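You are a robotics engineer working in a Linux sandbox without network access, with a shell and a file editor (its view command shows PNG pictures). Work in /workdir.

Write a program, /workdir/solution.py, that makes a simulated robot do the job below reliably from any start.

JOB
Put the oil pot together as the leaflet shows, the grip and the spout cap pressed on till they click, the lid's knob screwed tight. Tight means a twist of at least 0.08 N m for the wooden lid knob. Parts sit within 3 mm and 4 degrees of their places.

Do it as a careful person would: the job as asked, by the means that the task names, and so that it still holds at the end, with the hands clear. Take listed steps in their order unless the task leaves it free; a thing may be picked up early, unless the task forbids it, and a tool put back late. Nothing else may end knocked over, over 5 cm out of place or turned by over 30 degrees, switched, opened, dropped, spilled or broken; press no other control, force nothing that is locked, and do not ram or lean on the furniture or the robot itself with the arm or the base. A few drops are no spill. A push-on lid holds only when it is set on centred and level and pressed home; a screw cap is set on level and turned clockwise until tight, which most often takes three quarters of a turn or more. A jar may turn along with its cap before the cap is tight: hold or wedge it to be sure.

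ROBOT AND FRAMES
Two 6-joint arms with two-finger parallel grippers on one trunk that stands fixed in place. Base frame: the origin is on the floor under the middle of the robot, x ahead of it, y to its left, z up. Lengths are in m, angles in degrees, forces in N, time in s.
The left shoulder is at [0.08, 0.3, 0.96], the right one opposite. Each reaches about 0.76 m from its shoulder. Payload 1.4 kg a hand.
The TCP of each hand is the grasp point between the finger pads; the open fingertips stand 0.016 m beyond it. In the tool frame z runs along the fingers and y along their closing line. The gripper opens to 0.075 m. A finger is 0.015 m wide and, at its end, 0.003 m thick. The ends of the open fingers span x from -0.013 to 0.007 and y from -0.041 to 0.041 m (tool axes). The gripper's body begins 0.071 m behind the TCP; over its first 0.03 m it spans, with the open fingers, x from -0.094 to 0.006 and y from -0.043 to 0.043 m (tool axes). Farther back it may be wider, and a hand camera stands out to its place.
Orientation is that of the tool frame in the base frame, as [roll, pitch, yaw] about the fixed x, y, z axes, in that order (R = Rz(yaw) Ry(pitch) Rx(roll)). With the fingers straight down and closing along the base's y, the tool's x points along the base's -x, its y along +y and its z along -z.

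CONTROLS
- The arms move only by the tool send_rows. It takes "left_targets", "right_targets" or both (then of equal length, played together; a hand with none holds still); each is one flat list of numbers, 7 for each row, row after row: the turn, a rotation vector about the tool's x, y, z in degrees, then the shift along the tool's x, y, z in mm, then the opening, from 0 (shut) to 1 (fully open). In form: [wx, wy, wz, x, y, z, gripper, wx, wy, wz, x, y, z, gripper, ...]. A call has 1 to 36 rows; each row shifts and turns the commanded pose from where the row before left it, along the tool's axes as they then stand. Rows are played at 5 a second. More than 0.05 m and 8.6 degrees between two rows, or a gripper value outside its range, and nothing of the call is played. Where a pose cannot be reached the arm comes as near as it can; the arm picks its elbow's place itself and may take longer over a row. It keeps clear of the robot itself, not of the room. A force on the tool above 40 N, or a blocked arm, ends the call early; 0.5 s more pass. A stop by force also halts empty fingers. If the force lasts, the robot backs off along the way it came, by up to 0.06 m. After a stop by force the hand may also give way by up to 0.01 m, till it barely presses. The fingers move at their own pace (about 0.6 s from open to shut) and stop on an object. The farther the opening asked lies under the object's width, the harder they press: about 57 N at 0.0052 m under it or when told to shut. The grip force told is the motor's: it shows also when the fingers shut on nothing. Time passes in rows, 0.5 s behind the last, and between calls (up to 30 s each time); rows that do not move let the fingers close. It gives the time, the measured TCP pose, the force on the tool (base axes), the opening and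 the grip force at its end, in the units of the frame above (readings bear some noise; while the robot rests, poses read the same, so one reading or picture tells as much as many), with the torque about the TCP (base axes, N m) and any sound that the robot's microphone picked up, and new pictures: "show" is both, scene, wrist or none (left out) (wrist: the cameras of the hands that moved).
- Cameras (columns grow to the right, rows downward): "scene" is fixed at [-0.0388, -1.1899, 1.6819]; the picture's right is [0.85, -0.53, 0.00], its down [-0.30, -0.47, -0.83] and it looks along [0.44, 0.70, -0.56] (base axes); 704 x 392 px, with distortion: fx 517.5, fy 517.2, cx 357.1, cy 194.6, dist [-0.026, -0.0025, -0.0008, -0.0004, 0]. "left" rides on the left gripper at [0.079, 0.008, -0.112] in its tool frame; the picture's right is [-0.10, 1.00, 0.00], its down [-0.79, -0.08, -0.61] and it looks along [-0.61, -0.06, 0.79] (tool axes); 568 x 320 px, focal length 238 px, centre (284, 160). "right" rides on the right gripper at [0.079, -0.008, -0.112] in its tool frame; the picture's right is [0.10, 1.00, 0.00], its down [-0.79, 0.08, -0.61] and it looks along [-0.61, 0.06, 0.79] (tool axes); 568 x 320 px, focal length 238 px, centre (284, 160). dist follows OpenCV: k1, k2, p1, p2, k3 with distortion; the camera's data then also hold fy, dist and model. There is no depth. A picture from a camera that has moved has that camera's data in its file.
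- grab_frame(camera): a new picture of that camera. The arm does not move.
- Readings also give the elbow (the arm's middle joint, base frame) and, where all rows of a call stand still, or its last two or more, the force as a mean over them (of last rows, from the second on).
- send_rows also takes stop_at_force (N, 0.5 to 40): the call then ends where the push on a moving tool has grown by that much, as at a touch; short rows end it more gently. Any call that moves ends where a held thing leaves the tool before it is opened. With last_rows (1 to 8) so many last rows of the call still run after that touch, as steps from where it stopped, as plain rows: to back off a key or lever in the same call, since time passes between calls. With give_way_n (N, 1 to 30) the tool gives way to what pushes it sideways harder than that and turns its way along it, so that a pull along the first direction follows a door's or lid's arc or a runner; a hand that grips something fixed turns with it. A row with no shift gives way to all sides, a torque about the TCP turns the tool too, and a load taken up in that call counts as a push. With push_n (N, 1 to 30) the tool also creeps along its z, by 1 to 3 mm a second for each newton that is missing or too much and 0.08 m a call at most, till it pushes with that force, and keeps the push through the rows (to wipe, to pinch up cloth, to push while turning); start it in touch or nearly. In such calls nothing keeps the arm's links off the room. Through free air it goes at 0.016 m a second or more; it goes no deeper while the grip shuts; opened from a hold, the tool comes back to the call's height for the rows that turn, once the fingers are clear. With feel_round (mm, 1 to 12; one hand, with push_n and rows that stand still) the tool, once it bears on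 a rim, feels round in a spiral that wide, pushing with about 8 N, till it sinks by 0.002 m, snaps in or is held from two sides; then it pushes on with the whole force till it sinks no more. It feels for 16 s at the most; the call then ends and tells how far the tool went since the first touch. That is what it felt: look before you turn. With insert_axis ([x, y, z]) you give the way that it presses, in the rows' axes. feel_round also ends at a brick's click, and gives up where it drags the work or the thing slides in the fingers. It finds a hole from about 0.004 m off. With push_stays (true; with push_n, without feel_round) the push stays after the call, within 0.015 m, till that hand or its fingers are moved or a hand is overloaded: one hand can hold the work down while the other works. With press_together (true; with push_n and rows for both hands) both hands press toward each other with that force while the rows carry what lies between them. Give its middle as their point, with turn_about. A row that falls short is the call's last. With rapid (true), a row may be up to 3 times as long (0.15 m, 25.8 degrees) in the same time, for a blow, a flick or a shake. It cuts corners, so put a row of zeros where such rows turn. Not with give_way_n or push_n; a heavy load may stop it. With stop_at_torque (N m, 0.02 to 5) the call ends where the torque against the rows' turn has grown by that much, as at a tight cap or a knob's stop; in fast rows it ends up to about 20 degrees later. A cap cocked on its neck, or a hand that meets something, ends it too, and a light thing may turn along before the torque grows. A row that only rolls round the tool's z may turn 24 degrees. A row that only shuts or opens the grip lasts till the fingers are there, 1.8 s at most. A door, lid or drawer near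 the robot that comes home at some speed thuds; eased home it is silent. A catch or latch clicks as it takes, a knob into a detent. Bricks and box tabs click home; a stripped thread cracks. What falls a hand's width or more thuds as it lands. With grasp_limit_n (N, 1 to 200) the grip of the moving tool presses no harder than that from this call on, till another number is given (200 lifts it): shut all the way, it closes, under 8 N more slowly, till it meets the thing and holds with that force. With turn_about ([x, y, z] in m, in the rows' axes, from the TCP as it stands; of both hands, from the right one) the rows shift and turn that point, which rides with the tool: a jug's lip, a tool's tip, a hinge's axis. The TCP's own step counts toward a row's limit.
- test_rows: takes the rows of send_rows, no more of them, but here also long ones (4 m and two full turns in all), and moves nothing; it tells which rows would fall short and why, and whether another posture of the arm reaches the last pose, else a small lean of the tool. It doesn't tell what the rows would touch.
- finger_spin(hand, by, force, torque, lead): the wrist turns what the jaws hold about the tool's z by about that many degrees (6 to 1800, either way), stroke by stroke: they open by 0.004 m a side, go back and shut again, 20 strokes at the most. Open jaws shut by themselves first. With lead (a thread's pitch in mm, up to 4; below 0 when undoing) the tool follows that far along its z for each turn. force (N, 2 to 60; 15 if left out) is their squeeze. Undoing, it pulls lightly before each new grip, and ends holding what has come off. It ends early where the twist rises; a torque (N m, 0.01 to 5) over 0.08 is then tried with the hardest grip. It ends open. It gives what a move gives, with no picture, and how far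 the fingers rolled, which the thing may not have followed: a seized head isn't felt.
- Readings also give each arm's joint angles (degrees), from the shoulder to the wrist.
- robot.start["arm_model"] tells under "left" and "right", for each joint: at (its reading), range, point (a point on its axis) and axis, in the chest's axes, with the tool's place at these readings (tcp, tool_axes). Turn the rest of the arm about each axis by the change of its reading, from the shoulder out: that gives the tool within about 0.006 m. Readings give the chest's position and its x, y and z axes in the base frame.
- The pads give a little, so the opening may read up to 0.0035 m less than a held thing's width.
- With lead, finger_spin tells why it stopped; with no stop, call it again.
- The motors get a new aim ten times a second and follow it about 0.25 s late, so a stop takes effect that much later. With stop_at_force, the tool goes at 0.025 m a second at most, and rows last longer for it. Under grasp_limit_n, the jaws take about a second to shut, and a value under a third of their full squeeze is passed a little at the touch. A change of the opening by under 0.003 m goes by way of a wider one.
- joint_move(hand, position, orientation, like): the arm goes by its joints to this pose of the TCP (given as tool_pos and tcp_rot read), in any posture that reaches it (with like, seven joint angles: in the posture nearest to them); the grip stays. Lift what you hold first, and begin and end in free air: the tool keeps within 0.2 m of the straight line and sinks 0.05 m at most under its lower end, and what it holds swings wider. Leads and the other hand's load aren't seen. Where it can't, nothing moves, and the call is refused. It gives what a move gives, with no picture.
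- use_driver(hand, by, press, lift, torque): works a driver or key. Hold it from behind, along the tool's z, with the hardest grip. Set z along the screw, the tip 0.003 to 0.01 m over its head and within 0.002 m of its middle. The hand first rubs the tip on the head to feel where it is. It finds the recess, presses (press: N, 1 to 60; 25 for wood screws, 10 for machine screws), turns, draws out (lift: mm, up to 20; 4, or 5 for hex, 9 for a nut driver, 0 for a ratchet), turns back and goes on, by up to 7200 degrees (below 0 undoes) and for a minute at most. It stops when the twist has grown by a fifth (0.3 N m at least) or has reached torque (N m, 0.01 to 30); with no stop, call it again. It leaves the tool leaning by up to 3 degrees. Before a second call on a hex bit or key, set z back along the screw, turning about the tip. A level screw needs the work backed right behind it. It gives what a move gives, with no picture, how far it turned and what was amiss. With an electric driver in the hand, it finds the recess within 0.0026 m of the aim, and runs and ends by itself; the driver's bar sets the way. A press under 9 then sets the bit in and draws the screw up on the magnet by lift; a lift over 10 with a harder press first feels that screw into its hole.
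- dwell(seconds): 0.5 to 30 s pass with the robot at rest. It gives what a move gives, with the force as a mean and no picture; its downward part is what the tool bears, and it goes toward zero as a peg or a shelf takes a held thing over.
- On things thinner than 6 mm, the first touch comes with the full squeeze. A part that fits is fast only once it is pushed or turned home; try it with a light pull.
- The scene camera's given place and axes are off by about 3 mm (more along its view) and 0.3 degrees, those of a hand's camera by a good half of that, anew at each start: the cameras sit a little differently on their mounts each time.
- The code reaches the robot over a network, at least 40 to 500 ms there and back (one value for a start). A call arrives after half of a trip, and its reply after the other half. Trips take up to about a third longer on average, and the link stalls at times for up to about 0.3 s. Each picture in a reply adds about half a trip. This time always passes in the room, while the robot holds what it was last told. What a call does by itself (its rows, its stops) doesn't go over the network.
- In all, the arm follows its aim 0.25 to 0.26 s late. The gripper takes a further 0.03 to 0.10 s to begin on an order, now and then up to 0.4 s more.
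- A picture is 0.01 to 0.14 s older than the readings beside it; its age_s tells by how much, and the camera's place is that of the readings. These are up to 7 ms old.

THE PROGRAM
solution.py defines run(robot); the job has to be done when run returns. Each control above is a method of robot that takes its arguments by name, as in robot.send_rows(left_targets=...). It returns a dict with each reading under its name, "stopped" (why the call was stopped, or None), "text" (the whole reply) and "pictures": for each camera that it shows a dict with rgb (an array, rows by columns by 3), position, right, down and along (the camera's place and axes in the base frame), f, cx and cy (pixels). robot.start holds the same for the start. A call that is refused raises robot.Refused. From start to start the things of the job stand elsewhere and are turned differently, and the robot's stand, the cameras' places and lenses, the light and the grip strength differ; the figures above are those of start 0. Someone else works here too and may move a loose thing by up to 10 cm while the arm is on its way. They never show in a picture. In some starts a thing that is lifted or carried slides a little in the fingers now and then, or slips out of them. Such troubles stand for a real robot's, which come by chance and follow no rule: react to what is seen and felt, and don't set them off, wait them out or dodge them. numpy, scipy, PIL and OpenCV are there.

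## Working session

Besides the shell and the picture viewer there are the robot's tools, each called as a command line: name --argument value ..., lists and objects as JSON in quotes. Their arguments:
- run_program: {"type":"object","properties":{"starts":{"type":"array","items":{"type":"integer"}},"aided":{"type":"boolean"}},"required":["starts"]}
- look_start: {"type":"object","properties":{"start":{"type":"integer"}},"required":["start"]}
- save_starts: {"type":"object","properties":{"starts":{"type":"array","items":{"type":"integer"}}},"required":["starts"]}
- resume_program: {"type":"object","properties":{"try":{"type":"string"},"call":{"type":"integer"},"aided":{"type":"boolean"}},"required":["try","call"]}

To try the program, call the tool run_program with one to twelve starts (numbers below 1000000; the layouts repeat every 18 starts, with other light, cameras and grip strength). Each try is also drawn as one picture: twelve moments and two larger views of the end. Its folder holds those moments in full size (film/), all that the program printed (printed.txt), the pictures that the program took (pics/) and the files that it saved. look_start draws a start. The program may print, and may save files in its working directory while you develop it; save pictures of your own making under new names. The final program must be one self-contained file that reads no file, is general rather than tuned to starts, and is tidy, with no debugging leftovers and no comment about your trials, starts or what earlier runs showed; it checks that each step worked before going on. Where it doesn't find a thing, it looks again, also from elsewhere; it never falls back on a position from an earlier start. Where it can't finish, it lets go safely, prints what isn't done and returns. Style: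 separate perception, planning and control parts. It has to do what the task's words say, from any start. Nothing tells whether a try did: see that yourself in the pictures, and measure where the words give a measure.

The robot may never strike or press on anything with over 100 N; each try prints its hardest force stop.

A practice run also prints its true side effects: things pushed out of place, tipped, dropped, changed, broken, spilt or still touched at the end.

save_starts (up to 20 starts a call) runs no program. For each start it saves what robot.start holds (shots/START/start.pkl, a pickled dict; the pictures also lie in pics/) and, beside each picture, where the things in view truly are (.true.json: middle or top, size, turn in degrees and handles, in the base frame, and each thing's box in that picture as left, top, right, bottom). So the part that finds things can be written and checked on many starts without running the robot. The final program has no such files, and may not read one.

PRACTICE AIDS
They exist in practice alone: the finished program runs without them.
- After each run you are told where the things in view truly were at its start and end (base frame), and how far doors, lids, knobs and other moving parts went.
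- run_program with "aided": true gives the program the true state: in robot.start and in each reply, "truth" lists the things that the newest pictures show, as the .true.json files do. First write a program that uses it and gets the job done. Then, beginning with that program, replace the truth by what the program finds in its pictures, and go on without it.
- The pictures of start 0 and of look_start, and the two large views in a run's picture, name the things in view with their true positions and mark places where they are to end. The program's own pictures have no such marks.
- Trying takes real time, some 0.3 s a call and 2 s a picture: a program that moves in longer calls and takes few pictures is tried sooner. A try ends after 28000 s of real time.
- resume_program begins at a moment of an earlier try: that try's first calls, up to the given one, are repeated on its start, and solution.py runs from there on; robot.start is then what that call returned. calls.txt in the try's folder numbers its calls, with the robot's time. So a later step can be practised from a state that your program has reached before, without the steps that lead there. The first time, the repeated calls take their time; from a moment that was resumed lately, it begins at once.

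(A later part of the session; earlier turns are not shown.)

```bash
cd /workdir && cat src/f_planning.py
```

```text
# ======================================================================================
# Planning
# ======================================================================================

CRUISE = BOARD_TOP + 0.115  # over all that stands on the board
LIFT = 0.05
RELEASE = 2 * MM
TIGHT_PLAY = 2.5 * MM
RUN_UP = 8 * MM
TAB_LEAD = 1 * DEG  # screwing the knob on drags the strainer the other way

# How each part is pinched: the points (mm, with the fingers closing along y) where the lowest corner of the
# fingertips may go, the width between the pads, the play to leave a side when closing in, and the best lean.
Pinch = namedtuple("Pinch", "points width play lean")
PINCHES = {name: Pinch(np.array(points) * MM, width * MM, play * MM, lean * DEG) for name, points, width, play, lean in (
    ("grip", [(0, 0, 36)], 27.8, 8, 15), ("cap", [(0, 0, 5)], 21.8, 8, 15),
    ("cup", [(0, 51, 62), (0, -51, 62)], 1.5, 8, 15), ("cartridge", [(1, 0, 30)], 55.8, 8, 20),
    ("strainer", [(-72, 0, 11), (68, 0, 11)], 22.4, 8, 15), ("lid", [(0, 0, 17)], 23.4, 8, 15),
    ("knob", [(0, 0, 8)], 33.8, 8, 20))}

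Carry = namedtuple("Carry", "cost hand pick")  # pick: the tool's pose in the part's axes


def tool_axes(heading, lean):
    """Fingers pointing down and leaning toward the heading, with a level closing line."""
    return rotation(UP * heading) @ rotation([0, -lean, 0]) @ np.diag([-1.0, 1, -1])


def outlook(chain, inward, reach, height):
    """A tool pose high over the worktop, turned from straight ahead toward the robot's middle."""
    heading = -np.sign(chain.base[1]) * inward
    return frame(chain.base + rotation(UP * heading) @ [reach, 0, height], tool_axes(heading, 8 * DEG))


def rest_pose(chain):
    return outlook(chain, -20 * DEG, 0.24, 0.08)


def survey_poses(scene, hand):
    middle = 0.47 if scene.board is None else scene.board[:, 0].mean()
    reach = np.clip(middle - 0.14, 0.26, 0.36)
    return [outlook(scene.chains[hand], turn * DEG, reach + more, 0.07) for turn, more in ((-20, 0), (10, 0), (40, 0.03))]


def pinching(point, lean):
    """The tool's pose, closing along y, with the lowest corner of its fingertips as low as the point under its pads."""
    axes = tool_axes(0, lean)
    return frame(point + UP * max(((PAD - TIP_CORNERS) @ axes[2]).max(), 5 * MM) - axes @ PAD, axes)


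@functools.lru_cache(maxsize=None)
def grasps(name):
    """The ways to hold the part, each with its lean and the tool poses (part's axes) that are alike to the part."""
    ways = []
    leans = np.arange(0, 65, 5) if name in ("strainer", "lid") else np.arange(-150, 155, 5)
    for lean, (side, point) in itertools.product(leans * DEG, enumerate(PINCHES[name].points)):
        tool = pinching(point, lean)
        spins = [(90, -90)[side]] if name == "strainer" else range(0, 360, 12)
        ways.append((lean, [upright((0, 0, 0), spin * DEG) @ tool for spin in spins]))
    if name == "strainer":  # and by its tab from underneath, for when it lies upturned
        for lean, side in itertools.product(np.arange(-30, 31, 10) * DEG, (-1, 1)):
            underside = frame(UP * SHAPES[name].height, rotation([0, np.pi, 0]) @ rotation(UP * side * 90 * DEG))
            ways.append((lean, [underside @ pinching(np.array([-70 * side, 0, 2]) * MM, lean)]))
    return ways


@functools.lru_cache(maxsize=None)
def hand_cloud(opening_mm):
    """Points all over the hand in tool axes, and the extra room that each needs."""
    points, room = [CAMERA + [[6 * MM, 0, -8 * MM]]], [[0.036]]
    for number, piece in enumerate(hand_pieces(opening_mm * MM)):
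        box, spacing = piece.reshape(2, 2, 2, 3), (4 if number < 4 else 12) * MM
        for axis in range(3):
            count = int(length(np.diff(box, axis=axis)).max() / spacing) + 2
            box = np.linspace(box.take(0, axis), box.take(1, axis), count, axis=axis)
        shell = np.ones(box.shape[:3], bool)
        shell[1:-1, 1:-1, 1:-1] = False
        points.append(box[shell])
        room.append(np.full(shell.sum(), 0.0 if number < 4 else 4 * MM))
    return np.vstack(points), np.concatenate(room)


class Space:
    """The room that one hand has, with the parts and the other arm as they now stand."""

    def __init__(self, scene, hand, without=(), other_arm=True):
        self.scene, self.hand, self.chain = scene, hand, scene.chains[hand]
        self.parts = [(SHAPES[name], inverse(scene.pose(name)), name in scene.unsure) for name in scene.local
                      if name not in without and scene.root(name) != hand]
        self.load = [apply(inverse(scene.pose(hand)) @ scene.pose(name), SHAPES[name].skin())
                     for name in scene.local if name not in without and scene.root(name) == hand]
        self.other = None
        if other_arm:
            other = other_hand(hand)
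            body = apply(scene.pose(other), np.vstack([hand_cloud(75)[0][::3], CAMERA + cube(0.022)]))
            body = np.vstack([body, self.links(scene.chains[other], scene.readings[other].joints)])
            if scene.held_by(other):  # that arm needs room to lower its part
                body = np.vstack([body, body - UP * SEATS[scene.held_by(other)].depth])
            self.other = cKDTree(body)

    @staticmethod
    def links(chain, joints):
        points = chain.forward(joints)[2]
        return (np.linspace(points[2:4], points[3:5], 6).reshape(-1, 1, 3) + cube(0.03)).reshape(-1, 3)

    def gap(self, tool, opening, load=(), floor=True):
        """The least distance from the hand, and what it holds, to anything else."""
        points, room = hand_cloud(round(opening / MM))
        points = apply(tool, np.vstack([points, *self.load, *load]))
        room = np.r_[room, np.zeros(len(points) - len(room))]
        x, height = points[:, 0], points[:, 2] - BOARD_TOP
        distance = np.minimum(height + (0 if floor else 0.02) * (room == 0), np.maximum(x - 0.15, height - 0.11))
        if self.scene.board is not None:  # behind the board stand the leaflet and kitchen things
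            distance = np.minimum(distance, 0.85 * (self.scene.board[1, 0] + 0.03 + 0.55 * height - x))
        for shape, to_part, unsure in self.parts:
            local = apply(to_part, points)
            outside = np.max([length(local[:, :2]) - shape.extent, local[:, 2] - shape.height, -local[:, 2]], 0)
            near = outside < 0.04
            if near.any():
                distance[near] = np.minimum(distance[near], outside[near] if unsure else shape.distance(local[near]))
        gap = (distance - room).min()
        if self.other is not None:
            own = np.vstack([points[::5], self.links(self.chain, self.chain.solve(tool))])
            gap = min(gap, self.other.query(own, distance_upper_bound=0.08)[0].min() - 0.03)
        return min(gap, 0.04)

    def strain(self, tool, margin=3 * DEG):
        """The cost of the arm's posture at this pose; infinite out of reach."""
        joints = self.scene.joints_for(self.hand, tool)
        room = self.chain.room(joints)
        if room < margin:
            return np.inf
        stretch = (max(55 * DEG - joints[2], 0) / (15 * DEG)) ** 2
        wrist = 0.4 * (joints[5] / (90 * DEG)) ** 2 + 0.4 * ((joints[4] - np.pi / 2) / (60 * DEG)) ** 2
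        shunned = sum(1.5 * np.exp(-(length(joints - mishap) / (20 * DEG)) ** 2) for mishap in self.scene.mishaps[self.hand])
        return 3 * DEG / room + stretch + wrist + shunned

    def is_clear(self, path, opening, margin):
        """Whether the tool poses keep the margin, or near their two ends as much of it as these have."""
        ends = [(pose, self.gap(pose, opening)) for pose in (path[0], path[-1])]
        for pose in path[1:-1]:
            needed = min(gap - 1.5 * MM + 0.25 * max(length((pose - end)[:3, 3]) - 0.02, 0) for end, gap in ends)
            if self.gap(pose, opening) < min(margin, needed):
                return False
        return True

    def route(self, goal, opening):
        """Tool poses that lead clear of things from where the hand is to the goal, or None."""
        if np.isinf(self.strain(goal, 0.3 * DEG)):
            return None
        start = self.scene.pose(self.hand)
        first, last = self.chain.solve(start), self.chain.solve(goal)
        back = np.array([0, -DEG, 0, 0, 0, 0])
        lifts = sorted(itertools.product((0, 5, 10, 16, 24), repeat=2), key=sum)
        detours = [[first + a * back, last + b * back] for a, b in lifts]
        drawn_in = [np.r_[joints[0], np.radians([-15, 105, 55, 90, 0])] for joints in (first, last)]
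        detours += [[first + a * back, *drawn_in, last + b * back] for a, b in lifts[::3]]
        for margin, detour in itertools.product((0.018, 0.008), detours):
            path, corners = [start], [first] + detour + [last]
            for a, b in zip(corners, corners[1:]):
                count = int(np.ceil(np.abs((b - a) * [1, 1, 0.7, 0.5, 0.5, 0.4]).max() / (2.5 * DEG)))
                path += [self.chain.forward(joints)[0] for joints in np.linspace(a, b, count + 1)[1:]]
            path = path[:max(len(path) - 1, 1)] + [goal]
            if self.is_clear(path, opening, margin):
                return path[1:]
        return None

    def viewpoints(self, target, distance, opening, preference):
        """Tool poses from which the hand's camera has the target clear of the fingers, best first."""
        sight = np.array([-np.sin(19 * DEG), 0, np.cos(19 * DEG)])
        choices = []
        for turn, lean, stretch in itertools.product(range(-90, 91, 15), range(0, 56, 9), (1.0, 1.2, 1.45)):
            heading = self.chain.bearing(target) + turn * DEG
            axes = tool_axes(heading, lean * DEG)
            tool = frame(target - axes @ (CAMERA + sight * distance * stretch), axes)
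            choices.append((self.strain(tool) + 2 * (stretch - 1) + preference(heading, lean * DEG), tool))
        choices = sorted((item for item in choices if np.isfinite(item[0])), key=lambda item: item[0])
        return (tool for _, tool in choices if self.gap(tool, opening) > 0.022)


class Stop:
    """A pose in which a part is taken up or put down, reached straight from above."""

    def __init__(self, scene, name, pose, rise, play, holds=None):
        self.pose, self.rise, self.opening = pose, rise, PINCHES[name].width + 2 * play
        self.margin = (1 if holds else 4) * DEG
        self.spaces = {hand: Space(scene, hand, [name], other_arm=False) for hand in HANDS}
        holds = holds or {(hand, number): tools for hand in HANDS for number, (_, tools) in enumerate(grasps(name))}
        self.choices = {key: sorted((self.strain(key[0], pose @ tool), i, tool) for i, tool in enumerate(tools))
                        for key, tools in holds.items()}
        self.best = functools.lru_cache(maxsize=None)(self.choose)

    def strain(self, hand, tool):
        if tool[2, 2] > -0.24 or abs(tool[2, 1]) > 0.25 or tool[2, 0] > 0.6:
            return np.inf
        strain = self.spaces[hand].strain(raised(tool, self.rise), self.margin)
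        if np.isfinite(strain):
            strain = max(strain, self.spaces[hand].strain(tool, self.margin))
        return strain + 15 * tool[2, 1] ** 2

    def least(self, key):
        return self.choices[key][0][0]

    def choose(self, key):
        """The cost and tool pose (part's axes) of the best among the alike poses for this hand and grasp."""
        best = np.inf, None
        for strain, _, tool in self.choices[key]:
            if strain >= best[0]:
                break
            gap = min(self.spaces[key[0]].gap(raised(self.pose @ tool, height), self.opening, floor=False)
                      for height in (0, 0.015, 0.035))
            cost = strain + 3 * max(1 - gap / 0.012, 0) ** 2
            if gap > 0.4 * MM * self.margin / DEG and cost < best[0]:
                best = cost, tool
        return best


def carry_bounds(name, start, end):
    """For each hand and grasp the least that a carry can cost, and the share of its lean in that; lowest first."""
    leans = [(lean - PINCHES[name].lean) ** 2 / (25 * DEG) ** 2 for lean, _ in grasps(name)]
    return sorted((leans[key[1]] + start.least(key) + end.least(key), leans[key[1]], key) for key in start.choices)


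def plan_carry(name, start, end):
    """The best hand and grasp to take the part from one stop to another."""
    best = Carry(np.inf, None, None)
    for bound, leaning, key in carry_bounds(name, start, end):
        if bound >= best.cost:
            break
        taking, pick = start.best(key)
        if leaning + taking + end.best(key)[0] < best.cost:
            best = Carry(leaning + taking + end.best(key)[0], key[0], pick)
    return best


def free_places(scene, name, tilt):
    """Poses on the board in which the part, at this tilt, is clear of the others."""
    shape, margin = SHAPES[name], min(SHAPES[name].radius + 0.03, 0.06)
    others = [(SHAPES[part], inverse(scene.pose(part))) for part in scene.local if part != name]
    headings = np.arange(0, 360, 30 if name == "strainer" or tilt else 360) * DEG
    grid = [np.arange(low + margin, high - margin, 0.06) for low, high in scene.board.T]
    for x, y, heading in itertools.product(*grid, headings):
        pose = shifted(resting(name, tilt, heading), (x, y, BOARD_TOP))
        if all(other.distance(apply(to_other @ pose, shape.skin())).min() > 0.03 for other, to_other in others):
            yield pose


def plan_relay(scene, name, start, holds=None):
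    """A carry to a place on the board from which, gripped anew, the part can go on; and that place."""
    end = next_stop(scene, name)
    tilts = [180] if scene.is_upturned(name) else [0, 100] if 90 in TILTS[name] else [0]
    best = np.inf, Carry(np.inf, None, None), None
    for tilt in tilts:
        options = []
        for pose in free_places(scene, name, tilt * DEG):
            onward = Stop(scene, name, pose, LIFT, PINCHES[name].play)
            place = Stop(scene, name, pose, LIFT, RELEASE, holds) if holds else onward
            bound = carry_bounds(name, start or place, place)[0][0] + carry_bounds(name, onward, end)[0][0]
            options.append((bound, place, onward))
        for bound, place, onward in sorted(options, key=lambda item: item[0])[:25]:
            if bound >= best[0]:
                break
            first = plan_carry(name, start or place, place)
            cost = first.cost + plan_carry(name, onward, end).cost + length(place.pose[:3, 3] - scene.middle(name))
            if cost < best[0]:
                best = cost, first, place.pose
        if best[2] is not None:
            break
    return best[1:]


def seat_pose(scene, name):
    """Where the part goes: between the middles of the pot and of the part under it, if it has play there."""
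    pot, foot = scene.pose("pot"), apply(scene.pose(SEATS[name].carrier), SEATS[name].foot)
    if name in ("strainer", "lid"):
        foot = foot + np.clip(apply(pot, foot_on_pot(name)) - foot, -MM, MM)
    return frame(foot, pot[:3, :3] @ rotation(UP * TAB_LEAD * (name == "strainer")))


def seat_stop(scene, name, holds=None):
    """The part's place on the pot. The fingers that hold the cartridge may not fit all the way down."""
    pose, short = seat_pose(scene, name), 0.02 if name == "cartridge" else 0.0
    rise = max(SEATS[name].depth + 0.014, CRUISE - pose[2, 3])
    return Stop(scene, name, raised(pose, short), rise - short, RELEASE, holds)


def rim_stop(scene, name, holds=None):
    """A roomy place on the board where the strainer, stood on its rim with its tab up, will tip onto its foot."""
    def cost(spot):
        from_part, from_pot = (length(spot - scene.middle(part)) for part in (name, "pot"))
        return 15 * abs(spot[0] - scene.board[:, 0].mean()) + 0.4 / from_pot + 6 * from_part

    standing = resting(name, 84 * DEG, 0) @ upright((0, 0, 0), -90 * DEG)
    for spot in sorted(np.unique([pose[:3, 3] for pose in free_places(scene, name, 0)], axis=0), key=cost):
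        stop = Stop(scene, name, shifted(standing, spot + [0.04, 0, 0]), LIFT, RELEASE, holds)
        if plan_carry(name, stop, stop).hand:
            return stop
    return None


def next_stop(scene, name, holds=None):
    """Where the part has to go next."""
    return scene.is_upturned(name) and rim_stop(scene, name, holds) or seat_stop(scene, name, holds)


def taking_stop(scene, name, play):
    pose = scene.pose(name)
    rise = max(LIFT, CRUISE - apply(pose, PINCHES[name].points[0])[2])
    if scene.carrier[name]:
        rise = max(SEATS[name].depth + 0.014 - scene.misfit(name)[2], 0.03)
    return Stop(scene, name, pose, rise, play)


def holding(scene, name):
    """The hold that a hand now has on the part, in the form that stops take."""
    spins = [0] if name == "strainer" else range(0, 360, 6)
    return {(scene.carrier[name], 0): [upright((0, 0, 0), spin * DEG) @ inverse(scene.local[name]) for spin in spins]}


def plan_taking(scene, name):
    """Where and how to take the part: so that it can go straight on, or else by way of the board."""
    for play in (PINCHES[name].play, TIGHT_PLAY):
        start = taking_stop(scene, name, play)
        carry = plan_carry(name, start, next_stop(scene, name))
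        carry = carry if carry.hand else plan_relay(scene, name, start)[0]
        if carry.hand:
            break
    return start, carry


def plan_aside(scene, name):
    """The nearest place on the board where the held part can be set down, or None."""
    for tilt in (0, 100 * DEG, 180 * DEG):
        for pose in sorted(free_places(scene, name, tilt), key=lambda pose: length(pose[:3, 3] - scene.middle(name))):
            stop = Stop(scene, name, pose, LIFT, RELEASE, holding(scene, name))
            if plan_carry(name, stop, stop).hand:
                return pose
    return None


def plan_straightening(scene, name):
    """Where (pot's axes) to take the part's handle so that the part sits in the middle of its place."""
    pose = inverse(scene.pose("pot")) @ scene.pose(HANDLES[name])
    turn = TAB_LEAD - yaw_of(pose) if name == "strainer" else 0.0
    return frame(UP * pose[2, 3], rotation(UP * turn) @ pose[:3, :3])


def plan_push(scene, way):
    """The hand, and its pose in the strainer's axes, with one fingertip set to push the tab that way along x."""
    pose, straight = scene.pose("strainer"), seat_pose(scene, "strainer")
    _, half_width, end, _, height = SHAPES["strainer"].plates[0]
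    cloud = hand_cloud(round(FULL_OPENING / MM))[0]
    best = Carry(np.inf, None, None)
    for hand, side in itertools.product(HANDS, (-1, 1)):
        before, after = (Space(scene, hand, without, other_arm=False) for without in ([], ["strainer"]))
        tip = cloud[(cloud[:, 2] > -0.01) & (cloud[:, 1] * side > 0)]
        for turn, lean, roll in itertools.product(range(-60, 61, 10), range(10, 61, 10), range(-40, 41, 10)):
            heading = before.chain.bearing(pose[:3, 3]) + turn * DEG
            axes = pose[:3, :3].T @ tool_axes(heading, lean * DEG) @ rotation(UP * roll * DEG)
            points = tip @ axes.T
            cut = points[np.abs(points[:, 2] - points[:, 2].min() - 7 * MM) < 2.5 * MM]
            touch = frame([-way * half_width, end + 8 * MM, height] - cut[(way * cut[:, 0]).argmax()], axes)
            start = pose @ shifted(touch, [-way * RUN_UP, 0, 0])
            cost = max(before.strain(tool) for tool in (raised(start, 0.025), start, straight @ touch))
            if cost < best.cost:
                gap = min(after.gap(straight @ touch, FULL_OPENING),
                          *(before.gap(raised(start, rise * MM), FULL_OPENING) for rise in (0, 6, 12, 18)))
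                cost += 3 * max(1 - gap / RUN_UP, 0) ** 2 if gap > 3 * MM else np.inf
                best = min(best, Carry(cost, hand, touch), key=lambda carry: carry.cost)
    return best[1:]


def plan_strokes(scene):
    """The hand, its pose from the knob's foot in the middle of a stroke, and the stroke's angle."""
    foot = seat_pose(scene, "knob")[:3, 3]
    step, opening = 6 * DEG, PINCHES["knob"].width + 2 * PINCHES["knob"].play
    best = np.inf, None, None, None
    for hand, (lean, tools) in itertools.product(HANDS, grasps("knob")):
        if not 0 <= lean < 60 * DEG:
            continue
        space = Space(scene, hand, ["knob"], other_arm=False)
        poses = [upright(foot, space.chain.bearing(foot) + k * step) @ tools[0] for k in range(-12, 13)]
        strains = [space.strain(pose, 5 * DEG) if np.isfinite(space.strain(raised(pose, 0.035), DEG))
                   and space.gap(pose, opening) > 0.008 else np.inf for pose in poses]
        for half in range(3, 11):
            for middle in range(half, len(poses) - half):
                cost = (lean / (25 * DEG)) ** 2 + 3 * (8 / half) ** 2 + max(strains[middle - half:middle + half + 1])
                if cost < best[0]:
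                    best = cost, hand, shifted(poses[middle], -foot), 2 * half * step
    return best[1:]
```

```bash
cd /workdir && cat src/e_scene.py
```

```text
# Tilts (degrees) at which parts rest other than upright: tipped over the board's edge, lying or upturned.
TILTS = {"lid": (9,), "cartridge": (13, 90), "grip": (90,), "cap": (90, 180), "knob": (64, 90, 180), "cup": (60,),
         "strainer": (180,)}
SQUAT = ("cap", "knob")  # these look much alike however they lie


def resting(name, tilt, heading):
    """The part's pose, over the point under its middle, when it rests leaning toward the heading."""
    axes = rotation(UP * heading) @ rotation([0, tilt, 0])
    middle = axes[:2, 2] * SHAPES[name].height / 2
    return frame(-np.r_[middle, (SHAPES[name].skin() @ axes[2]).min()], axes)


def resting_ways(name, steepest=180):
    tilts = [tilt for tilt in (0, *TILTS.get(name, ())) if tilt <= steepest]
    return [resting(name, tilt * DEG, heading * DEG) for tilt in tilts
            for heading in range(0, 360, 360 if tilt % 180 == 0 else 60 if tilt < 20 else 15 if name == "grip" else 30)]


class Scene(Estimate):
    """Finds the board and the parts in pictures, and keeps track of them."""

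    GATE = 70
    TILE = 0.07

    def __init__(self, chains):
        super().__init__(chains)
        self.board = None
        self.views = []
        self.unsure = {}  # parts whose turn or lie is open, each with the first picture that may settle it
        self.doubts = {}  # how many pictures in a row did not show each part
        self.dropped = {}  # where parts left the fingers
        self.decoys = []  # parts, each with a place where something else was taken for it
        self.mishaps = {hand: [] for hand in HANDS}  # the postures in which something went wrong

    def shape(self, name):
        """The part's shape, without its handle or tab for as long as their direction is unknown."""
        return SHAPES[name].body if name in self.unsure else SHAPES[name]

    def middle(self, name):
        return apply(self.pose(name), UP * SHAPES[name].height / 2)

    def root(self, name):
        """The hand that carries the part, or the part at the bottom of its stack."""
        return name if self.carrier.get(name) is None else self.root(self.carrier[name])

    def stack(self, name):
        """The part and all that has been put on it."""
        return [name] + [part for rider, carrier in self.carrier.items() if carrier == name for part in self.stack(rider)]

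    def neighbours(self, name):
        """The parts that stand on the worktop near the part, itself included."""
        return [part for part in self.local
                if self.carrier[part] is None and length(self.middle(part) - self.middle(name)) < SHAPES[part].extent + 0.07]

    def held_by(self, hand):
        return next((name for name, carrier in self.carrier.items() if carrier == hand), None)

    def whole(self, name):
        """The shape of the part's stack."""
        riders = self.stack(name)[1:]
        return SHAPES[name].carrying([(SHAPES[part], foot_on_pot(part) - foot_on_pot(name)) for part in riders])

    def add_view(self, camera, picture):
        last_cast = next((view.cast for view in reversed(self.views) if view.camera == camera), 0.0)
        self.views.append(View(camera, picture, self.readings, last_cast))
        return self.views[-1]

    def setting(self, view):
        """The arms and the backdrop, each with its pose in the camera."""
        pieces = []
        for hand, reading in view.readings.items():
            tool, joints = self.locate(hand, view.readings)[0], self.chains[hand].forward(reading.joints)[2]
            pieces += [apply(tool, piece) for piece in hand_pieces(reading.opening) + [CAMERA + cube(0.022)]]
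            pieces += [np.vstack([a + cube(0.03), b + cube(0.03)]) for a, b in zip(joints[:4], joints[1:])]
        room = inverse(self.locate_camera(view)[0])
        return [(Hull(pieces), room), (Backdrop(self.board), room)]

    def around(self, view, name, setting):
        """All that may hide the part or show behind it."""
        return setting + [(self.shape(part), self.in_view(view, part)[0]) for part in self.local if part != name]

    def apart(self, view, name, setting):
        """The same without the part's own stack."""
        return setting + [(self.shape(part), self.in_view(view, part)[0]) for part in self.local
                          if part not in self.stack(name)]

    def find_board(self):
        """Takes the board's lowest and highest x and y from the green in all pictures."""
        cell, first = 0.005, np.array([0.15, -0.9])
        green = np.zeros((130, 360), np.uint8)
        for view in self.views:
            camera = inverse(self.locate_camera(view)[0])
            cells = np.moveaxis(np.indices(green.shape), 0, -1) * cell + first
            pixels = view.project(apply(camera, np.dstack([cells, np.full(green.shape, BOARD_TOP)])))
            colours = view.colours(pixels)
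            green |= view.shows(pixels) & is_green(colours) & (hue(colours) < -0.17)
        green = cv2.morphologyEx(green, cv2.MORPH_OPEN, np.ones((7, 7), np.uint8))
        _, labels, sizes, _ = cv2.connectedComponentsWithStats(green)
        cells = np.argwhere((labels > 0) & (sizes[labels, cv2.CC_STAT_AREA] > 300))
        if len(cells):
            self.board = np.array([cells.min(0), cells.max(0)]) * cell + first

    def over_board(self, point, margin=0.0):
        return bool(np.all((point[:2] > self.board[0] + margin) & (point[:2] < self.board[1] - margin)))

    def floor(self, point):
        """The point of the worktop under this one; along the board's edge, halfway down to the counter."""
        on_board = (self.over_board(point, 0.015) + self.over_board(point, -0.005)) / 2
        return np.r_[point[:2], COUNTER_TOP + on_board * (BOARD_TOP - COUNTER_TOP)]

    def worktop(self, name):
        """The lowest and highest x and y at which the part may rest."""
        return self.board + [[-0.035, -0.12], [0.05 - SHAPES[name].radius, 0.14]]

    def set_down(self, name, pose, level=20.0):
        """Starts the pose of a part that rests on the worktop afresh."""
        if tilt_of(pose) > 30 * DEG:
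            deviation = spread(level, 3, 2, 12)
        elif tilt_of(pose) < DEG and self.over_board(pose[:3, 3], 0.03 if name == "lid" else 0.015):
            deviation = spread(level, 0.2, 0.1, 3)
        else:
            deviation = spread(level, 4, 6, 3)
        self.place(name, None, pose, adjoint(frame(axes=pose[:3, :3].T)) * deviation)

    def slacken(self, name, scale=1.0):
        """Allows for the held part having slid between the pads or, if it is held off its middle, swung there."""
        in_tool = np.r_[np.array([1.5, 0.3, 1.5]) * MM, np.array([0.4, 2.5 if name in LOOSE else 0.5, 0.4]) * DEG]
        self.loosen(name, adjoint(inverse(self.local[name])) * in_tool * scale)

    def stir(self):
        """Allows for the loose parts on the pot having shifted within their play."""
        for name in LOOSE:
            if self.root(name) == "pot":
                play = spread(0.9, 0.25, 0.15, name == "strainer")
                self.relax(name, frame(SEATS[name].foot), [0.7, 0.7, 0, 0, 0, 1], play)
        if self.root("knob") == "pot":
            self.relax("knob", frame(SEATS["knob"].foot), [0, 0, 1, 0.5, 0.5, 1], spread(0.3, 0.4, 0.5, 0))

    def pick_up(self, name, hand, hold):
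        self.place(name, hand, hold, spread(0.4, 0.4, 0.3, 0.3))
        self.slacken(name)
        for record in (self.dropped, self.unsure, self.doubts):
            record.pop(name, None)

    def leave_on_pot(self, name):
        """Takes a part that is let go to have settled in its seat."""
        yaw = yaw_of(inverse(self.pose(SEATS[name].carrier)) @ self.pose(name)) * (name == "strainer")
        self.stir()
        self.place(name, SEATS[name].carrier, upright(SEATS[name].foot, yaw), spread(1.5, 1.5, 1.5, name == "strainer"))
        self.loosen("pot", spread(2, 0, 0, 1.5))

    def leave_on_board(self, name):
        """Takes a part that is let go to have settled on the board."""
        pose = self.pose(name)
        if tilt_of(pose) < 30 * DEG:
            self.set_down(name, upright(np.r_[pose[:2, 3], BOARD_TOP], yaw_of(pose)), 4)
        else:
            self.set_down(name, pose, 8)
            self.unsure[name], self.dropped[name] = len(self.views), pose

    def leave_shifted(self, name, handle_pose):
        """Takes a part to have slid along with its handle."""
        before = self.pose(HANDLES[name])
        shift, turn = (handle_pose - before)[:3, 3] * [1, 1, 0], yaw_of(handle_pose @ inverse(before))
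        pose = shifted(turned(self.pose(name), before[:3, 3], turn), shift)
        self.local[name] = inverse(self.pose(self.carrier[name])) @ pose
        self.stir()
        self.loosen("pot", spread(1.5, 0, 0, 1.5))

    def lose(self, name):
        self.dropped[name] = self.pose(name)
        self.forget(name)

    def doubt(self, name):
        """Has the part looked at closely before it is handled again."""
        self.doubts[name] = 2
        if self.carrier[name] is None:
            self.unsure.setdefault(name, len(self.views))

    def disbelieve(self, name):
        """Has a part that could not be made out sought afresh."""
        self.doubts[name] = 2
        if name not in self.carrier.values():
            self.decoys.append((name, self.pose(name)[:2, 3]))
            self.forget(name)
            self.unsure.pop(name, None)

    def fit(self, view, name, setting, farthest):
        """Fits the part to the picture near where it is believed to be."""
        pose, twists = self.in_view(view, name)
        middle = apply(pose, UP * SHAPES[name].height / 2)
        if middle[2] < 0.04 or (view.camera in HANDS and length(middle) > 0.55):
            return None
        covariance = twists @ self.covariance @ twists.T
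        doubt = np.sqrt(np.trace(covariance[:3, :3]) + np.trace(covariance[3:5, 3:5]) * SHAPES[name].extent ** 2)
        reach = int(np.clip(3 + 3 * doubt * view.focal[0] / middle[2], 4, farthest))
        covered = self.is_covered(name)
        return fit_shape(view, self.shape(name), pose, 4 * covariance + np.diag(spread(1, 1, 0.5, 0.5) ** 2),
                         self.around(view, name, setting), reach, sure=covered or self.carrier[name] in HANDS,
                         beyond=covered * (SHAPES[name].radius + 4 * MM))

    def confirm(self, view, name, setting, farthest=36):
        """True if the picture shows the part where it should be, False if it plainly does not, else None."""
        fit = self.fit(view, name, setting, farthest)
        if fit is None:
            return None
        coloured, in_sight = colour_share(view, self.shape(name), fit.pose, self.around(view, name, setting))
        enough = fit.count >= (8 if self.carrier[name] in HANDS else 12)
        matches = fit.share > 0.5 and enough and (coloured > 0.6 or in_sight < 0.15)
        if matches and self.fuse(view, name, fit, self.GATE):
            return True
        plain = fit.sought >= 18 and in_sight > 0.35
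        return False if plain and (matches or fit.share < 0.4 or coloured < 0.4) else None

    def sightings(self, view, name, setting, region, ways):
        """The likeliest resting poses of the part within the region (lowest and highest x and y), best first."""
        shape, camera, others = self.whole(name).body, setting[0][1], self.apart(view, name, setting)
        lattice = view.lattice(4)
        depth = cast_all(others, view.rays(lattice.reshape(-1, 2)))[0].reshape(lattice.shape[:2])

        def is_free(pixels):
            cell = np.clip(pixels, 0, view.size - 1).astype(int) // 4
            return view.shows(pixels) & (depth[cell[..., 1], cell[..., 0]] >= Backdrop.DEPTH)

        found, decoys = [], [place for part, place in self.decoys if part == name]
        for x, y in itertools.product(*(np.arange(low + self.TILE / 2, high + self.TILE / 2, self.TILE)
                                        for low, high in region.T)):
            spot = np.array([x, y, BOARD_TOP])
            seen = apply(camera, spot)
            if seen[2] < 0.08 or np.abs(view.project(seen) / view.size - 0.5).max() > 0.75:
                continue
            if view.camera in HANDS and length(seen) > 0.6:
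                continue
            count = int(self.TILE / max(1.7 * seen[2] / view.focal[0], 1.5 * MM)) + 1
            steps = ((np.arange(count) + 0.5) / count - 0.5) * self.TILE
            shifts = np.array(list(itertools.product(steps, steps, [0.0])))
            shifts = shifts[((spot + shifts)[:, :2] < region[1] + self.TILE / count).all(1)]
            for way in ways:
                scores = score_shifts(view, shape, camera @ shifted(way, spot), shifts @ camera[:3, :3].T, is_free)
                pose = shifted(way, spot + shifts[scores.argmax()])
                if scores.max() > 0.3 and all(length(pose[:2, 3] - place) > 0.025 for place in decoys):
                    found.append((scores.max(), pose))
        checked = []
        for _, pose in sorted(found, key=lambda item: -item[0])[:6]:
            loose = adjoint(frame(axes=pose[:3, :3].T)) * spread(10, 3, 3, 8)
            fit = fit_shape(view, shape, camera @ pose, loose @ loose.T, others, 4)
            if fit is not None and fit.count >= 12:
                coloured, in_sight = colour_share(view, shape, fit.pose, others)
                if in_sight > 0.5 and not (name == "strainer" and self.is_lid(view, fit.pose, others)):
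                    checked.append((fit.share * coloured - 0.05 * (tilt_of(pose) > DEG), pose))
        return sorted(checked, key=lambda item: -item[0])

    @staticmethod
    def is_lid(view, pose, others):
        """Whether a disc that was taken for the strainer has the lid's red rim."""
        fit = fit_shape(view, SHAPES["lid"], pose @ frame(UP * 15 * MM), np.diag(spread(5, 5, 5, 1) ** 2), others, 4)
        return fit is not None and fit.share > 0.45

    def search(self, view, name, region, steepest=15, least_score=0.55):
        """Looks for the part on the worktop, tilted by up to so many degrees. Tells whether it was found."""
        if view.camera not in HANDS and name in ("lid", "strainer"):
            return False  # from afar they look alike
        setting = self.setting(view)
        sightings = self.sightings(view, name, setting, region, resting_ways(name, steepest))
        if not sightings or sightings[0][0] < max(least_score, 0.68 * (view.camera not in HANDS)):
            return False
        self.set_down(name, sightings[0][1])
        self.unsure[name], self.doubts[name] = self.views.index(view), 0
        for part in SHAPES:
            if self.root(part) == name and self.is_tracked(part):
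                self.confirm(view, part, setting, 5)
        return True

    def search_missing(self, view, steepest, least_score):
        for name in SHAPES:
            if name not in self.local and (steepest < 30 or max(TILTS.get(name, [0])) > 30):
                self.search(view, name, self.worktop(name), steepest, least_score)

    def is_over_seat(self, name, pose):
        return name in SEATS and length(pose[:2, 3] - apply(self.pose("pot"), foot_on_pot(name))[:2]) < 0.06

    def search_seat(self, view, name):
        """Looks whether a part that was dropped over the pot has fallen into its seat."""
        if name not in self.dropped or not self.is_over_seat(name, self.dropped[name]):
            return False
        seat, setting = SEATS[name], self.setting(view)
        for share in (0, 0.2, 0.4):
            self.place(name, seat.carrier, frame(seat.foot + UP * share * seat.depth), spread(6, 6, 8, 8))
            if self.confirm(view, name, setting):
                self.doubts[name] = 0
                return True
        self.forget(name)
        return False

    def recent_views(self, name, count=7):
        """The pictures since the part was found that show it largest."""
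        sizes, farthest = [], 0.27 if name in SQUAT else np.inf
        for view in self.views[self.unsure[name]:]:
            middle = apply(self.in_view(view, name)[0], UP * SHAPES[name].height / 2)
            if middle[2] > 0.05 and length(middle) < farthest and view.shows(view.project(middle)):
                sizes.append((view.focal[0] / length(middle), view))
        return [view for _, view in sorted(sizes, key=lambda item: -item[0])[:count]]

    def find_turn(self, name, views):
        """Finds which way the pot's handle or the strainer's tab points. Tells whether that is plain."""
        turns = (np.arange(-60, 60, 0.75) if self.carrier[name] else np.arange(0, 360, 3)) * DEG
        scores = np.zeros(len(turns))
        shape = self.whole(name)
        for view in views:
            pose, others = self.in_view(view, name)[0], self.apart(view, name, self.setting(view))
            for i, turn in enumerate(turns):
                edges = visible_edges(view, shape, pose @ upright((0, 0, 0), turn), others, shape.radius + 4 * MM)
                edges = select(edges, view.shows(edges.pixels))
                if len(edges.points):
                    scores[i] += edge_evidence(view, shape, edges)
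        best = scores.argmax()
        rival = scores[np.abs(wrapped(turns - turns[best])) > 12 * DEG].max()
        least, ratio, lead = (7, 1.3, 5) if self.carrier[name] else (4, 1.6, 7)
        plain = is_plain(scores[best], rival, ratio, lead) and scores[best] > least
        if plain:
            self.turn(name, turns[best])
            self.loosen(name, spread(0, 0, 0, (turns[1] - turns[0]) / DEG))
        return plain

    def find_tab(self, views):
        """Measures the strainer under the lid by its tab. Tells whether the pictures show that plainly."""
        if not self.find_turn("strainer", views):
            return False
        self.loosen("strainer", spread(0, 0, 0, 2))
        for view in views:
            fit = self.fit(view, "strainer", self.setting(view), 4)
            if fit and fit.share > 0.5:
                self.fuse(view, "strainer", fit, self.GATE)
        return True

    def find_lie(self, name, views):
        """Finds how a round part stands or lies. Tells whether that is plain."""
        views = [(view, self.setting(view)) for view in views[:3]]
        if not views:
            return False
        spot, trials = self.floor(self.middle(name)), []
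        for way in resting_ways(name):
            trial = copy.copy(self)
            trial.mean, trial.covariance, trial.local = self.mean.copy(), self.covariance.copy(), dict(self.local)
            trial.set_down(name, shifted(way, spot), 6)
            for view, setting in views:
                trial.confirm(view, name, setting, 12)
            fits = [fit for fit in (trial.fit(view, name, setting, 2) for view, setting in views) if fit]
            share = sum(fit.count for fit in fits) / (sum(fit.sought for fit in fits) + 5)
            trials.append((sum(fit.likeness for fit in fits), share, trial))
            if trials[0][1] > 0.85 and name not in self.dropped and name not in SQUAT:
                break
        score, share, best = max(trials, key=lambda item: item[0])
        self.mean, self.covariance, self.local = best.mean, best.covariance, best.local
        rivals = [item[0] for item in trials if tilt_of(inverse(best.pose(name)) @ item[2].pose(name)) > 25 * DEG]
        return share > 0.55 and is_plain(score, max(rivals, default=0), 1.06, 0.1)

    def make_sure(self, name):
        """Tries to settle the turn or the lie of a part that was found. Tells whether it is settled."""
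        finds = [self.find_turn if len(SHAPES[name].plates) else self.find_lie]
        if name == "strainer" and (name in self.dropped or self.is_upturned(name)):
            finds.insert(0, self.find_lie)
        if name in self.unsure and all(find(name, self.recent_views(name)) for find in finds):
            del self.unsure[name]
        return name not in self.unsure

    def is_upturned(self, name):
        """Whether the part is the strainer, and has to be turned over before it can go on."""
        return name == "strainer" and tilt_of(self.pose(name)) > 60 * DEG

    def is_covered(self, name):
        return name == self.carrier.get("lid")

    def is_tracked(self, name):
        """Whether the part's place is known, and enough of it shows there to be fitted."""
        if name not in self.local or self.is_covered(name):
            return False
        return not (self.carrier[name] in self.unsure and SEATS[name].foot[0])

    def study(self, view):
        """Checks each known part against the picture, and seeks nearby those that have left their places.

        Gives the verdict on each part.
        """
        setting = self.setting(view)
        verdicts = {name: self.confirm(view, name, setting) for name in SHAPES if self.is_tracked(name)}
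        for name in list(verdicts):
            if self.carrier[name] in HANDS and verdicts[name] is False and view.camera in HANDS:
                self.slacken(name, 4)
                verdicts[name] = self.confirm(view, name, setting)
            elif (not self.carrier[name] and self.stack_verdict(name, verdicts) is False
                  and tilt_of(self.pose(name)) < 30 * DEG):
                nearby = self.pose(name)[:2, 3] + np.array([[-0.14], [0.14]])
                verdicts[name] = self.search(view, name, np.clip(nearby, *self.worktop(name)))
        for name in self.local:
            verdict = self.stack_verdict(name, verdicts)
            if verdict is not None and (verdict or view.camera in HANDS):
                self.doubts[name] = 0 if verdict else self.doubts.get(name, 0) + 1
        return verdicts

    def stack_verdict(self, name, verdicts):
        """The verdict on the part's stack as a whole."""
        stack = [verdicts.get(part) for part in self.stack(name)]
        return True if True in stack else False if False in stack else None

    def is_missing(self, name):
        """Whether the part was never found or was lost, or pictures have repeatedly failed to show it."""
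        return name not in self.local or (self.carrier[name] not in HANDS and self.doubts.get(name, 0) > 1)

    def misfit(self, name):
        """The shift and turn (pot's axes) by which the part is off its place."""
        return pose_to_step(inverse(self.pose("pot") @ frame(foot_on_pot(name))) @ self.pose(name))

    def offset(self, name):
        """How far the strainer is turned, or the lid or its seat shifted, as a share of what the job allows."""
        if name == "strainer":
            return abs(self.misfit(name)[5]) / ALLOWED_TURN
        return max(length(self.misfit(part)[:2]) for part in (name, self.carrier[name])) / ALLOWED_SHIFT


def is_plain(score, rival, ratio, lead):
    return score > max(ratio * rival, rival + lead)
```

```bash
cd /workdir && cat src/g_arm.py src/b_shapes.py
```

```text
# ======================================================================================
# Control: the arms
# ======================================================================================

class Setback(Exception):
    """A step went wrong in a way that a fresh attempt may mend."""


class Arm:
    """Moves one hand to true poses, allowing for the errors of its readings and its soft joints."""

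    STIFFNESS = np.array([80, 80, 80, 10, 10, 10])  # N m for each radian that a joint lags
    TOUCH = 0.012  # the lag of a hand that has met something
    MOST_LAG, MOST_BEND = 0.088, 9 * DEG  # with more, the robot takes the arm to be blocked

    def __init__(self, robot, scene, hand):
        self.robot, self.scene, self.hand = robot, scene, hand
        self.aim = self.reading.pose
        self.opening = FULL_OPENING
        self.reply, self.clicked = None, False

    @property
    def reading(self):
        return self.scene.readings[self.hand]

    @property
    def pose(self):
        return self.scene.pose(self.hand)

    @property
    def lag(self):
        """How far the hand is held off its aim; it presses the harder the farther that is."""
        return (self.reading.pose - self.aim)[:3, 3]

    def play(self, aims, rest=0, stride=0.03, swing=8 * DEG, **options):
        """Sends the commanded pose through the aims. Gives why it was stopped, or None."""
        rows, reached = [], []
        for aim in aims:
            start = reached[-1] if reached else self.aim
            step = pose_to_step(inverse(start) @ aim)
            count = int(max(length(step[:3]) / stride, length(step[3:]) / swing)) + 1
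            reached += [start @ step_to_pose(step * (k + 1) / count) for k in range(count)]
        reached += [reached[-1] if reached else self.aim] * rest
        for before, after in zip([self.aim] + reached, reached):
            step = pose_to_step(inverse(before) @ after)
            rows.append([*step[3:] / DEG, *step[:3] / MM, self.opening / FULL_OPENING])
        for first in range(0, len(rows), 36):
            targets = {self.hand + "_targets": np.ravel(rows[first:first + 36]).tolist()}
            self.reply = self.robot.send_rows(**targets, **options)
            self.scene.note(self.reply)
            self.clicked |= re.search("heard:.*(snap|click)", self.reply["text"]) is not None
            self.aim = reached[:first + 36][-1]
            if self.reply["stopped"] or "out of reach" in self.reply["text"]:
                self.aim = self.reading.pose
                return self.reply["stopped"] or f"the {self.hand} hand is at the end of its reach"
        return None

    def move(self, aims, **options):
        stopped = self.play(aims, **options)
        if stopped:
            raise Setback(stopped)

    def follow(self, path, rest=2, **options):
        self.move([self.scene.aim_for(self.hand, pose) for pose in path], rest=rest, **options)

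    def picture(self):
        """A picture from the hand's camera, taken at rest."""
        for _ in range(4):
            before = self.reading.pose
            self.play([], rest=1, show="wrist")
            if length((self.reading.pose - before)[:3, 3]) < 1.2 * MM:
                break
        return self.reply["pictures"][self.hand]

    def travel(self, goal, opening=None):
        """Goes to the pose by a clear route, with the fingers set to the opening on the way."""
        opening = self.opening if opening is None else min(opening, FULL_OPENING)
        path = Space(self.scene, self.hand).route(goal, max(opening, self.reading.opening))
        if path is None:
            raise Setback(f"the {self.hand} hand has no clear way")
        self.opening = opening
        self.follow(path, rest=3)
        if length(self.lag) > 0.012:
            self.aim = self.reading.pose
            self.follow([goal])

    def error(self, goal):
        """The shift and turn (base axes) that the hand lacks to the goal."""
        pose = self.pose
        return np.r_[(goal - pose)[:3, 3], rotation_vector(goal[:3, :3] @ pose[:3, :3].T)]

    def nudge(self, step, stride=0.008, **options):
        """Shifts and turns the aim so that the hand truly moves by this step (base axes)."""
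        pose = self.pose
        goal = frame(pose[:3, 3] + step[:3], rotation(step[3:]) @ pose[:3, :3])
        change = inverse(self.scene.aim_for(self.hand, pose)) @ self.scene.aim_for(self.hand, goal)
        self.move([self.aim @ change], stride=stride, **options)

    def rise(self, height):
        top = self.pose[2, 3] + height
        for _ in range(2):
            if top - self.pose[2, 3] > min(height / 2, 0.008):
                self.nudge(np.r_[UP * (top - self.pose[2, 3]), 0, 0, 0], rest=1)

    def settle(self, goal, level=0.8 * MM, height=1.5 * MM, attempts=8):
        """Corrects the aim till the hand truly rests at the goal."""
        for _ in range(attempts):
            error = self.error(goal)
            there = length(error[:2]) < level and abs(error[2]) < height and length(error[3:]) < 0.8 * DEG
            if there or length(self.lag * [1, 1, 0.5 if self.lag[2] < 0 else 1]) > 0.014:  # a free hand sags too
                return
            self.nudge(error * min(0.8, 0.006 / length(error[:3])))

    def sink(self, goal, near=0.8 * MM):
        """Feels its way straight down till it is so near the goal or bears on something. Gives the height left."""
        for _ in range(60):
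            error = self.error(goal)
            left, bearing = -error[2], self.lag[2] > 0.006
            if self.lag[2] > self.TOUCH or left < near:
                break
            down = np.clip(left / 2, 3 * MM if bearing else min(left, 2 * MM), 6 * MM)
            self.nudge(np.r_[0.6 * error[:2], 0, 0.5 * error[3:]] * (0.4 if bearing else 1) - np.r_[UP * down, 0, 0, 0])
        return -self.error(goal)[2]

    def pressing(self, reading, point, force):
        """The aim that makes a hand, which is read at this pose, bear on the point with the force (base axes)."""
        chain = self.scene.chains[self.hand]
        joints = chain.solve(reading)
        tool, twists, _ = chain.forward(joints)
        torques = twists.T @ np.r_[force, np.cross(point, force)]
        for share in np.linspace(1, 0.25, 16):  # the wrist gives up its share first
            lags = torques / self.STIFFNESS * [1, 1, 1, share, 1, 1]
            lag = length((chain.forward(joints + lags)[0] - tool)[:3, 3])
            if lag < self.MOST_LAG and abs(lags[3]) < self.MOST_BEND:
                break
        return chain.forward(joints + lags * min(1, self.MOST_LAG / lag))[0] @ inverse(tool) @ reading

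    def press(self, point, force):
        self.move([self.pressing(self.reading.pose, point, -UP * force)], stride=0.01)

    def ease(self):
        """Stops pressing."""
        if self.lag[2] > 4.5 * MM or length(self.lag[:2]) > 4.5 * MM:
            self.press(self.pose[:3, 3], 0.5)

    def twist(self, axis, angle, shift, force, pace, **options):
        """Turns the hand clockwise about an upright axis, pressing down and shifting it on the way.

        Tells whether the growing torque stopped it.
        """
        start, count = self.pose, int(angle / pace) + 1
        self.press(axis, force)
        path = [shifted(turned(start, axis, -angle * share), shift * share) for share in np.arange(1, count + 1) / count]
        aims = [self.pressing(self.scene.aim_for(self.hand, pose), axis, -UP * force) for pose in path]
        stopped = self.play(aims, **options)
        if stopped and "torque" not in stopped:
            raise Setback(stopped)
        self.ease()
        return bool(stopped)

    def set_fingers(self, opening, **options):
        self.opening = min(opening, FULL_OPENING)
        self.play([], rest=2, **options)

    def holds(self, name):
        width = PINCHES[name].width
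        return self.opening == 0 and max(width - 5 * MM, 1.3 * MM) < self.reading.opening < width + 5 * MM

    def pinch(self, name):
        opening = self.opening
        self.set_fingers(0.0, grasp_limit_n=40)
        if not self.holds(name):
            self.set_fingers(opening)
            self.scene.doubt(name)
            raise Setback(f"the fingers missed the {name}")

    def release(self, name, rise):
        """Stops pressing, opens the fingers a little and lifts them off the part."""
        with contextlib.suppress(Setback):
            self.ease()
        self.set_fingers(PINCHES[name].width + 2 * (RELEASE if name == "cartridge" else 0.005))
        self.rise(rise)

    def back_off(self):
        """Stops pressing and rises till the hand, and what it holds, are clear of things."""
        self.ease()
        space, height = Space(self.scene, self.hand, other_arm=False), 0.0
        while (height < 0.1 and space.gap(raised(self.pose, height), self.reading.opening) < 0.012
               and np.isfinite(space.strain(raised(self.pose, height + 0.005), DEG))):
            height += 0.005
        if height:
            self.rise(height)


def bore(radius, depth):
    return (0, depth), (radius, depth, HOLE), (radius, 0, HOLE)


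SHAPES = {
    "pot": Shape([profile(CREAM, (0, 0), (55, 0), (57.9, 3), (57.9, 99), (56, 99), (56, 3), (0, 3)),
                  profile(STEEL, (0, 0), (4.6, 0), (4.6, 17), (12, 17), (12, 21.6), (4.8, 21.6), (4.8, 60.4),
                          (0, 60.4), x=97),
                  profile(CREAM, (0, 60), (7.6, 60), (7.6, 78.3), (11, 78.3), (11, 82.3), (7, 82.3), (7, 91.5),
                          (5.6, 93.3), (4.4, 93.3), (0, 93.3, BLACK), x=-84.2)],
                 plates=[(57, 88, -8, 8, 19.3)], ring=(57, 98.9, 3)),
    "cup": Shape([profile(RED, (0, 0), (30.4, 0), (30.4, 32), (51.4, 32), (52.6, 33.7), (52.6, 57.6), (59.6, 57.6),
                          (59.6, 58.6), (51.4, 58.6), (51.4, 78), (50.6, 78), (50.6, 32.6), (30, 32.4), (30, 1),
                          (0, 1))]),
    "cartridge": Shape([profile(CREAM, (0, 0), (25, 0), (27.9, 2), (27.9, 9), (27.9, 34.3, BLACK), (27.9, 40.5),
                                (0, 40.5))]),
    "strainer": Shape([profile(STEEL, (0, 0), (29.5, 0), (48.4, 23), (55.5, 23), (55.5, 23.7), (47.6, 23.7),
                               (30.9, 2.2), (0, 2.2))], plates=[(-11.2, 11.2, -82.4, -54, 23.7)]),
    "grip": Shape([profile(WOOD, *bore(5, 40), (13.9, 0), (13.9, 60.8), (9.1, 66), (0, 66))]),
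    "knob": Shape([profile(WOOD, *bore(3, 10), (10.6, 0), (10.6, 12), (16.9, 13), (16.9, 22), (13, 26), (0, 26))]),
    "cap": Shape([profile(RED, *bore(7.5, 12), (10.9, 0), (10.9, 15.7), (9.1, 18), (0, 18))]),
    "lid": Shape([profile(CREAM, (0, 0), (43, 0), (43, 8.1), (55.4, 8.1), (11.7, 16.3), (11.7, 25.6, STEEL),
                          (2.8, 25.6, STEEL), (2.8, 35, STEEL), (0, 35, STEEL))], ring=(55.4, 8.1, 2)),
}

# Where each part goes, in the leaflet's order: on which part, the place of its foot there, how far it slides in,
# and how proud it may seem to stand once it is set on.
Seat = namedtuple("Seat", "carrier foot depth proud")
SEATS = {name: Seat(carrier, np.array([x, 0, z]) * MM, depth * MM, proud * MM) for name, carrier, x, z, depth, proud in (
    ("grip", "pot", 97, 21.6, 39, 3), ("cap", "pot", -84.2, 82.3, 11, 3), ("cup", "pot", 0, 44, 56, 4),
    ("cartridge", "cup", 0, 4, 74, 6), ("strainer", "cup", 0, 55.6, 23, 3), ("lid", "strainer", 0, 18.8, 6, 3),
    ("knob", "lid", 0, 25.6, 9.4, 6))}
CLICKING = ("grip", "cap")
LOOSE = ("cup", "strainer", "lid")
HANDLES = {"strainer": "strainer", "lid": "knob"}  # what is pinched to shift a part where it sits


def foot_on_pot(name):
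    return np.zeros(3) if name == "pot" else SEATS[name].foot + foot_on_pot(SEATS[name].carrier)


# Cuts through a finger from its tip back, in tool axes (mm): z, the far edge's x and the thickness.
FINGER_CUTS = np.array([(16, -6, 2.5), (-10, -30, 6), (-30, -53, 13.5), (-50, -92, 21), (-70, -94, 21)]) * MM
FINGER_EDGE = 6.5 * MM
TIP_CORNERS = np.array([(x, 0, FINGER_CUTS[0, 0]) for x in (FINGER_CUTS[0, 1], FINGER_EDGE)])
PAD = np.array([-1, 0, 11]) * MM
PALM = np.array(list(itertools.product((-94, 4), (-44, 44), (-62, -100)))) * MM
MOTOR = np.array(list(itertools.product((-74, -14), (-30, 30), (-100, -200)))) * MM
CAMERA = np.array([79, 0, -112]) * MM


def hand_pieces(opening):
    """The hand as convex pieces of eight corners, the fingertips first."""
    fingers = [np.array([((cut[1], FINGER_EDGE)[near], side * (opening / 2 + outer * cut[2]), cut[0])
                         for near in (0, 1) for outer in (0, 1) for cut in FINGER_CUTS[i:i + 2]])
               for i in range(len(FINGER_CUTS) - 1) for side in (-1, 1)]
    return fingers + [PALM, MOTOR]


def cube(half):
    return np.array(list(itertools.product((-half, half), repeat=3)))


class Hull:
    """A dark body made of convex pieces, each given by its corners."""

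    def __init__(self, pieces):
        planes = [np.unique(ConvexHull(piece).equations.round(6), axis=0) for piece in pieces]
        self.first = np.cumsum([0] + [len(some) for some in planes[:-1]])
        self.planes = np.vstack(planes) - [0, 0, 0, 1.5 * MM]

    def cast(self, origin, rays):
        """How far along each ray it first meets the body, and the material there."""
        closing = rays @ self.planes[:, :3].T + 1e-12
        t = -(self.planes[:, :3] @ origin + self.planes[:, 3]) / closing
        enter = np.maximum.reduceat(np.where(closing < 0, t, -np.inf), self.first, axis=1)
        leave = np.minimum.reduceat(np.where(closing > 0, t, np.inf), self.first, axis=1)
        depth = np.where((enter > 0) & (enter < leave), enter, np.inf).min(1)
        return depth, np.where(np.isfinite(depth), BLACK, BOARD)


class Backdrop:
    """What shows behind all else: the board, given by its lowest and highest x and y, and the room."""

    DEPTH = 100.0

    def __init__(self, board):
        self.low, self.high = board[0] + 6 * MM, board[1] - 6 * MM

    def cast(self, origin, rays):
        spots = origin[:2] + rays[:, :2] * (BOARD_TOP - origin[2]) / np.minimum(rays[:, 2:], -1e-9)
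        on_board = ((spots > self.low) & (spots < self.high)).all(1)
        return np.full(len(rays), self.DEPTH), np.where(on_board, BOARD, ROOM)
```

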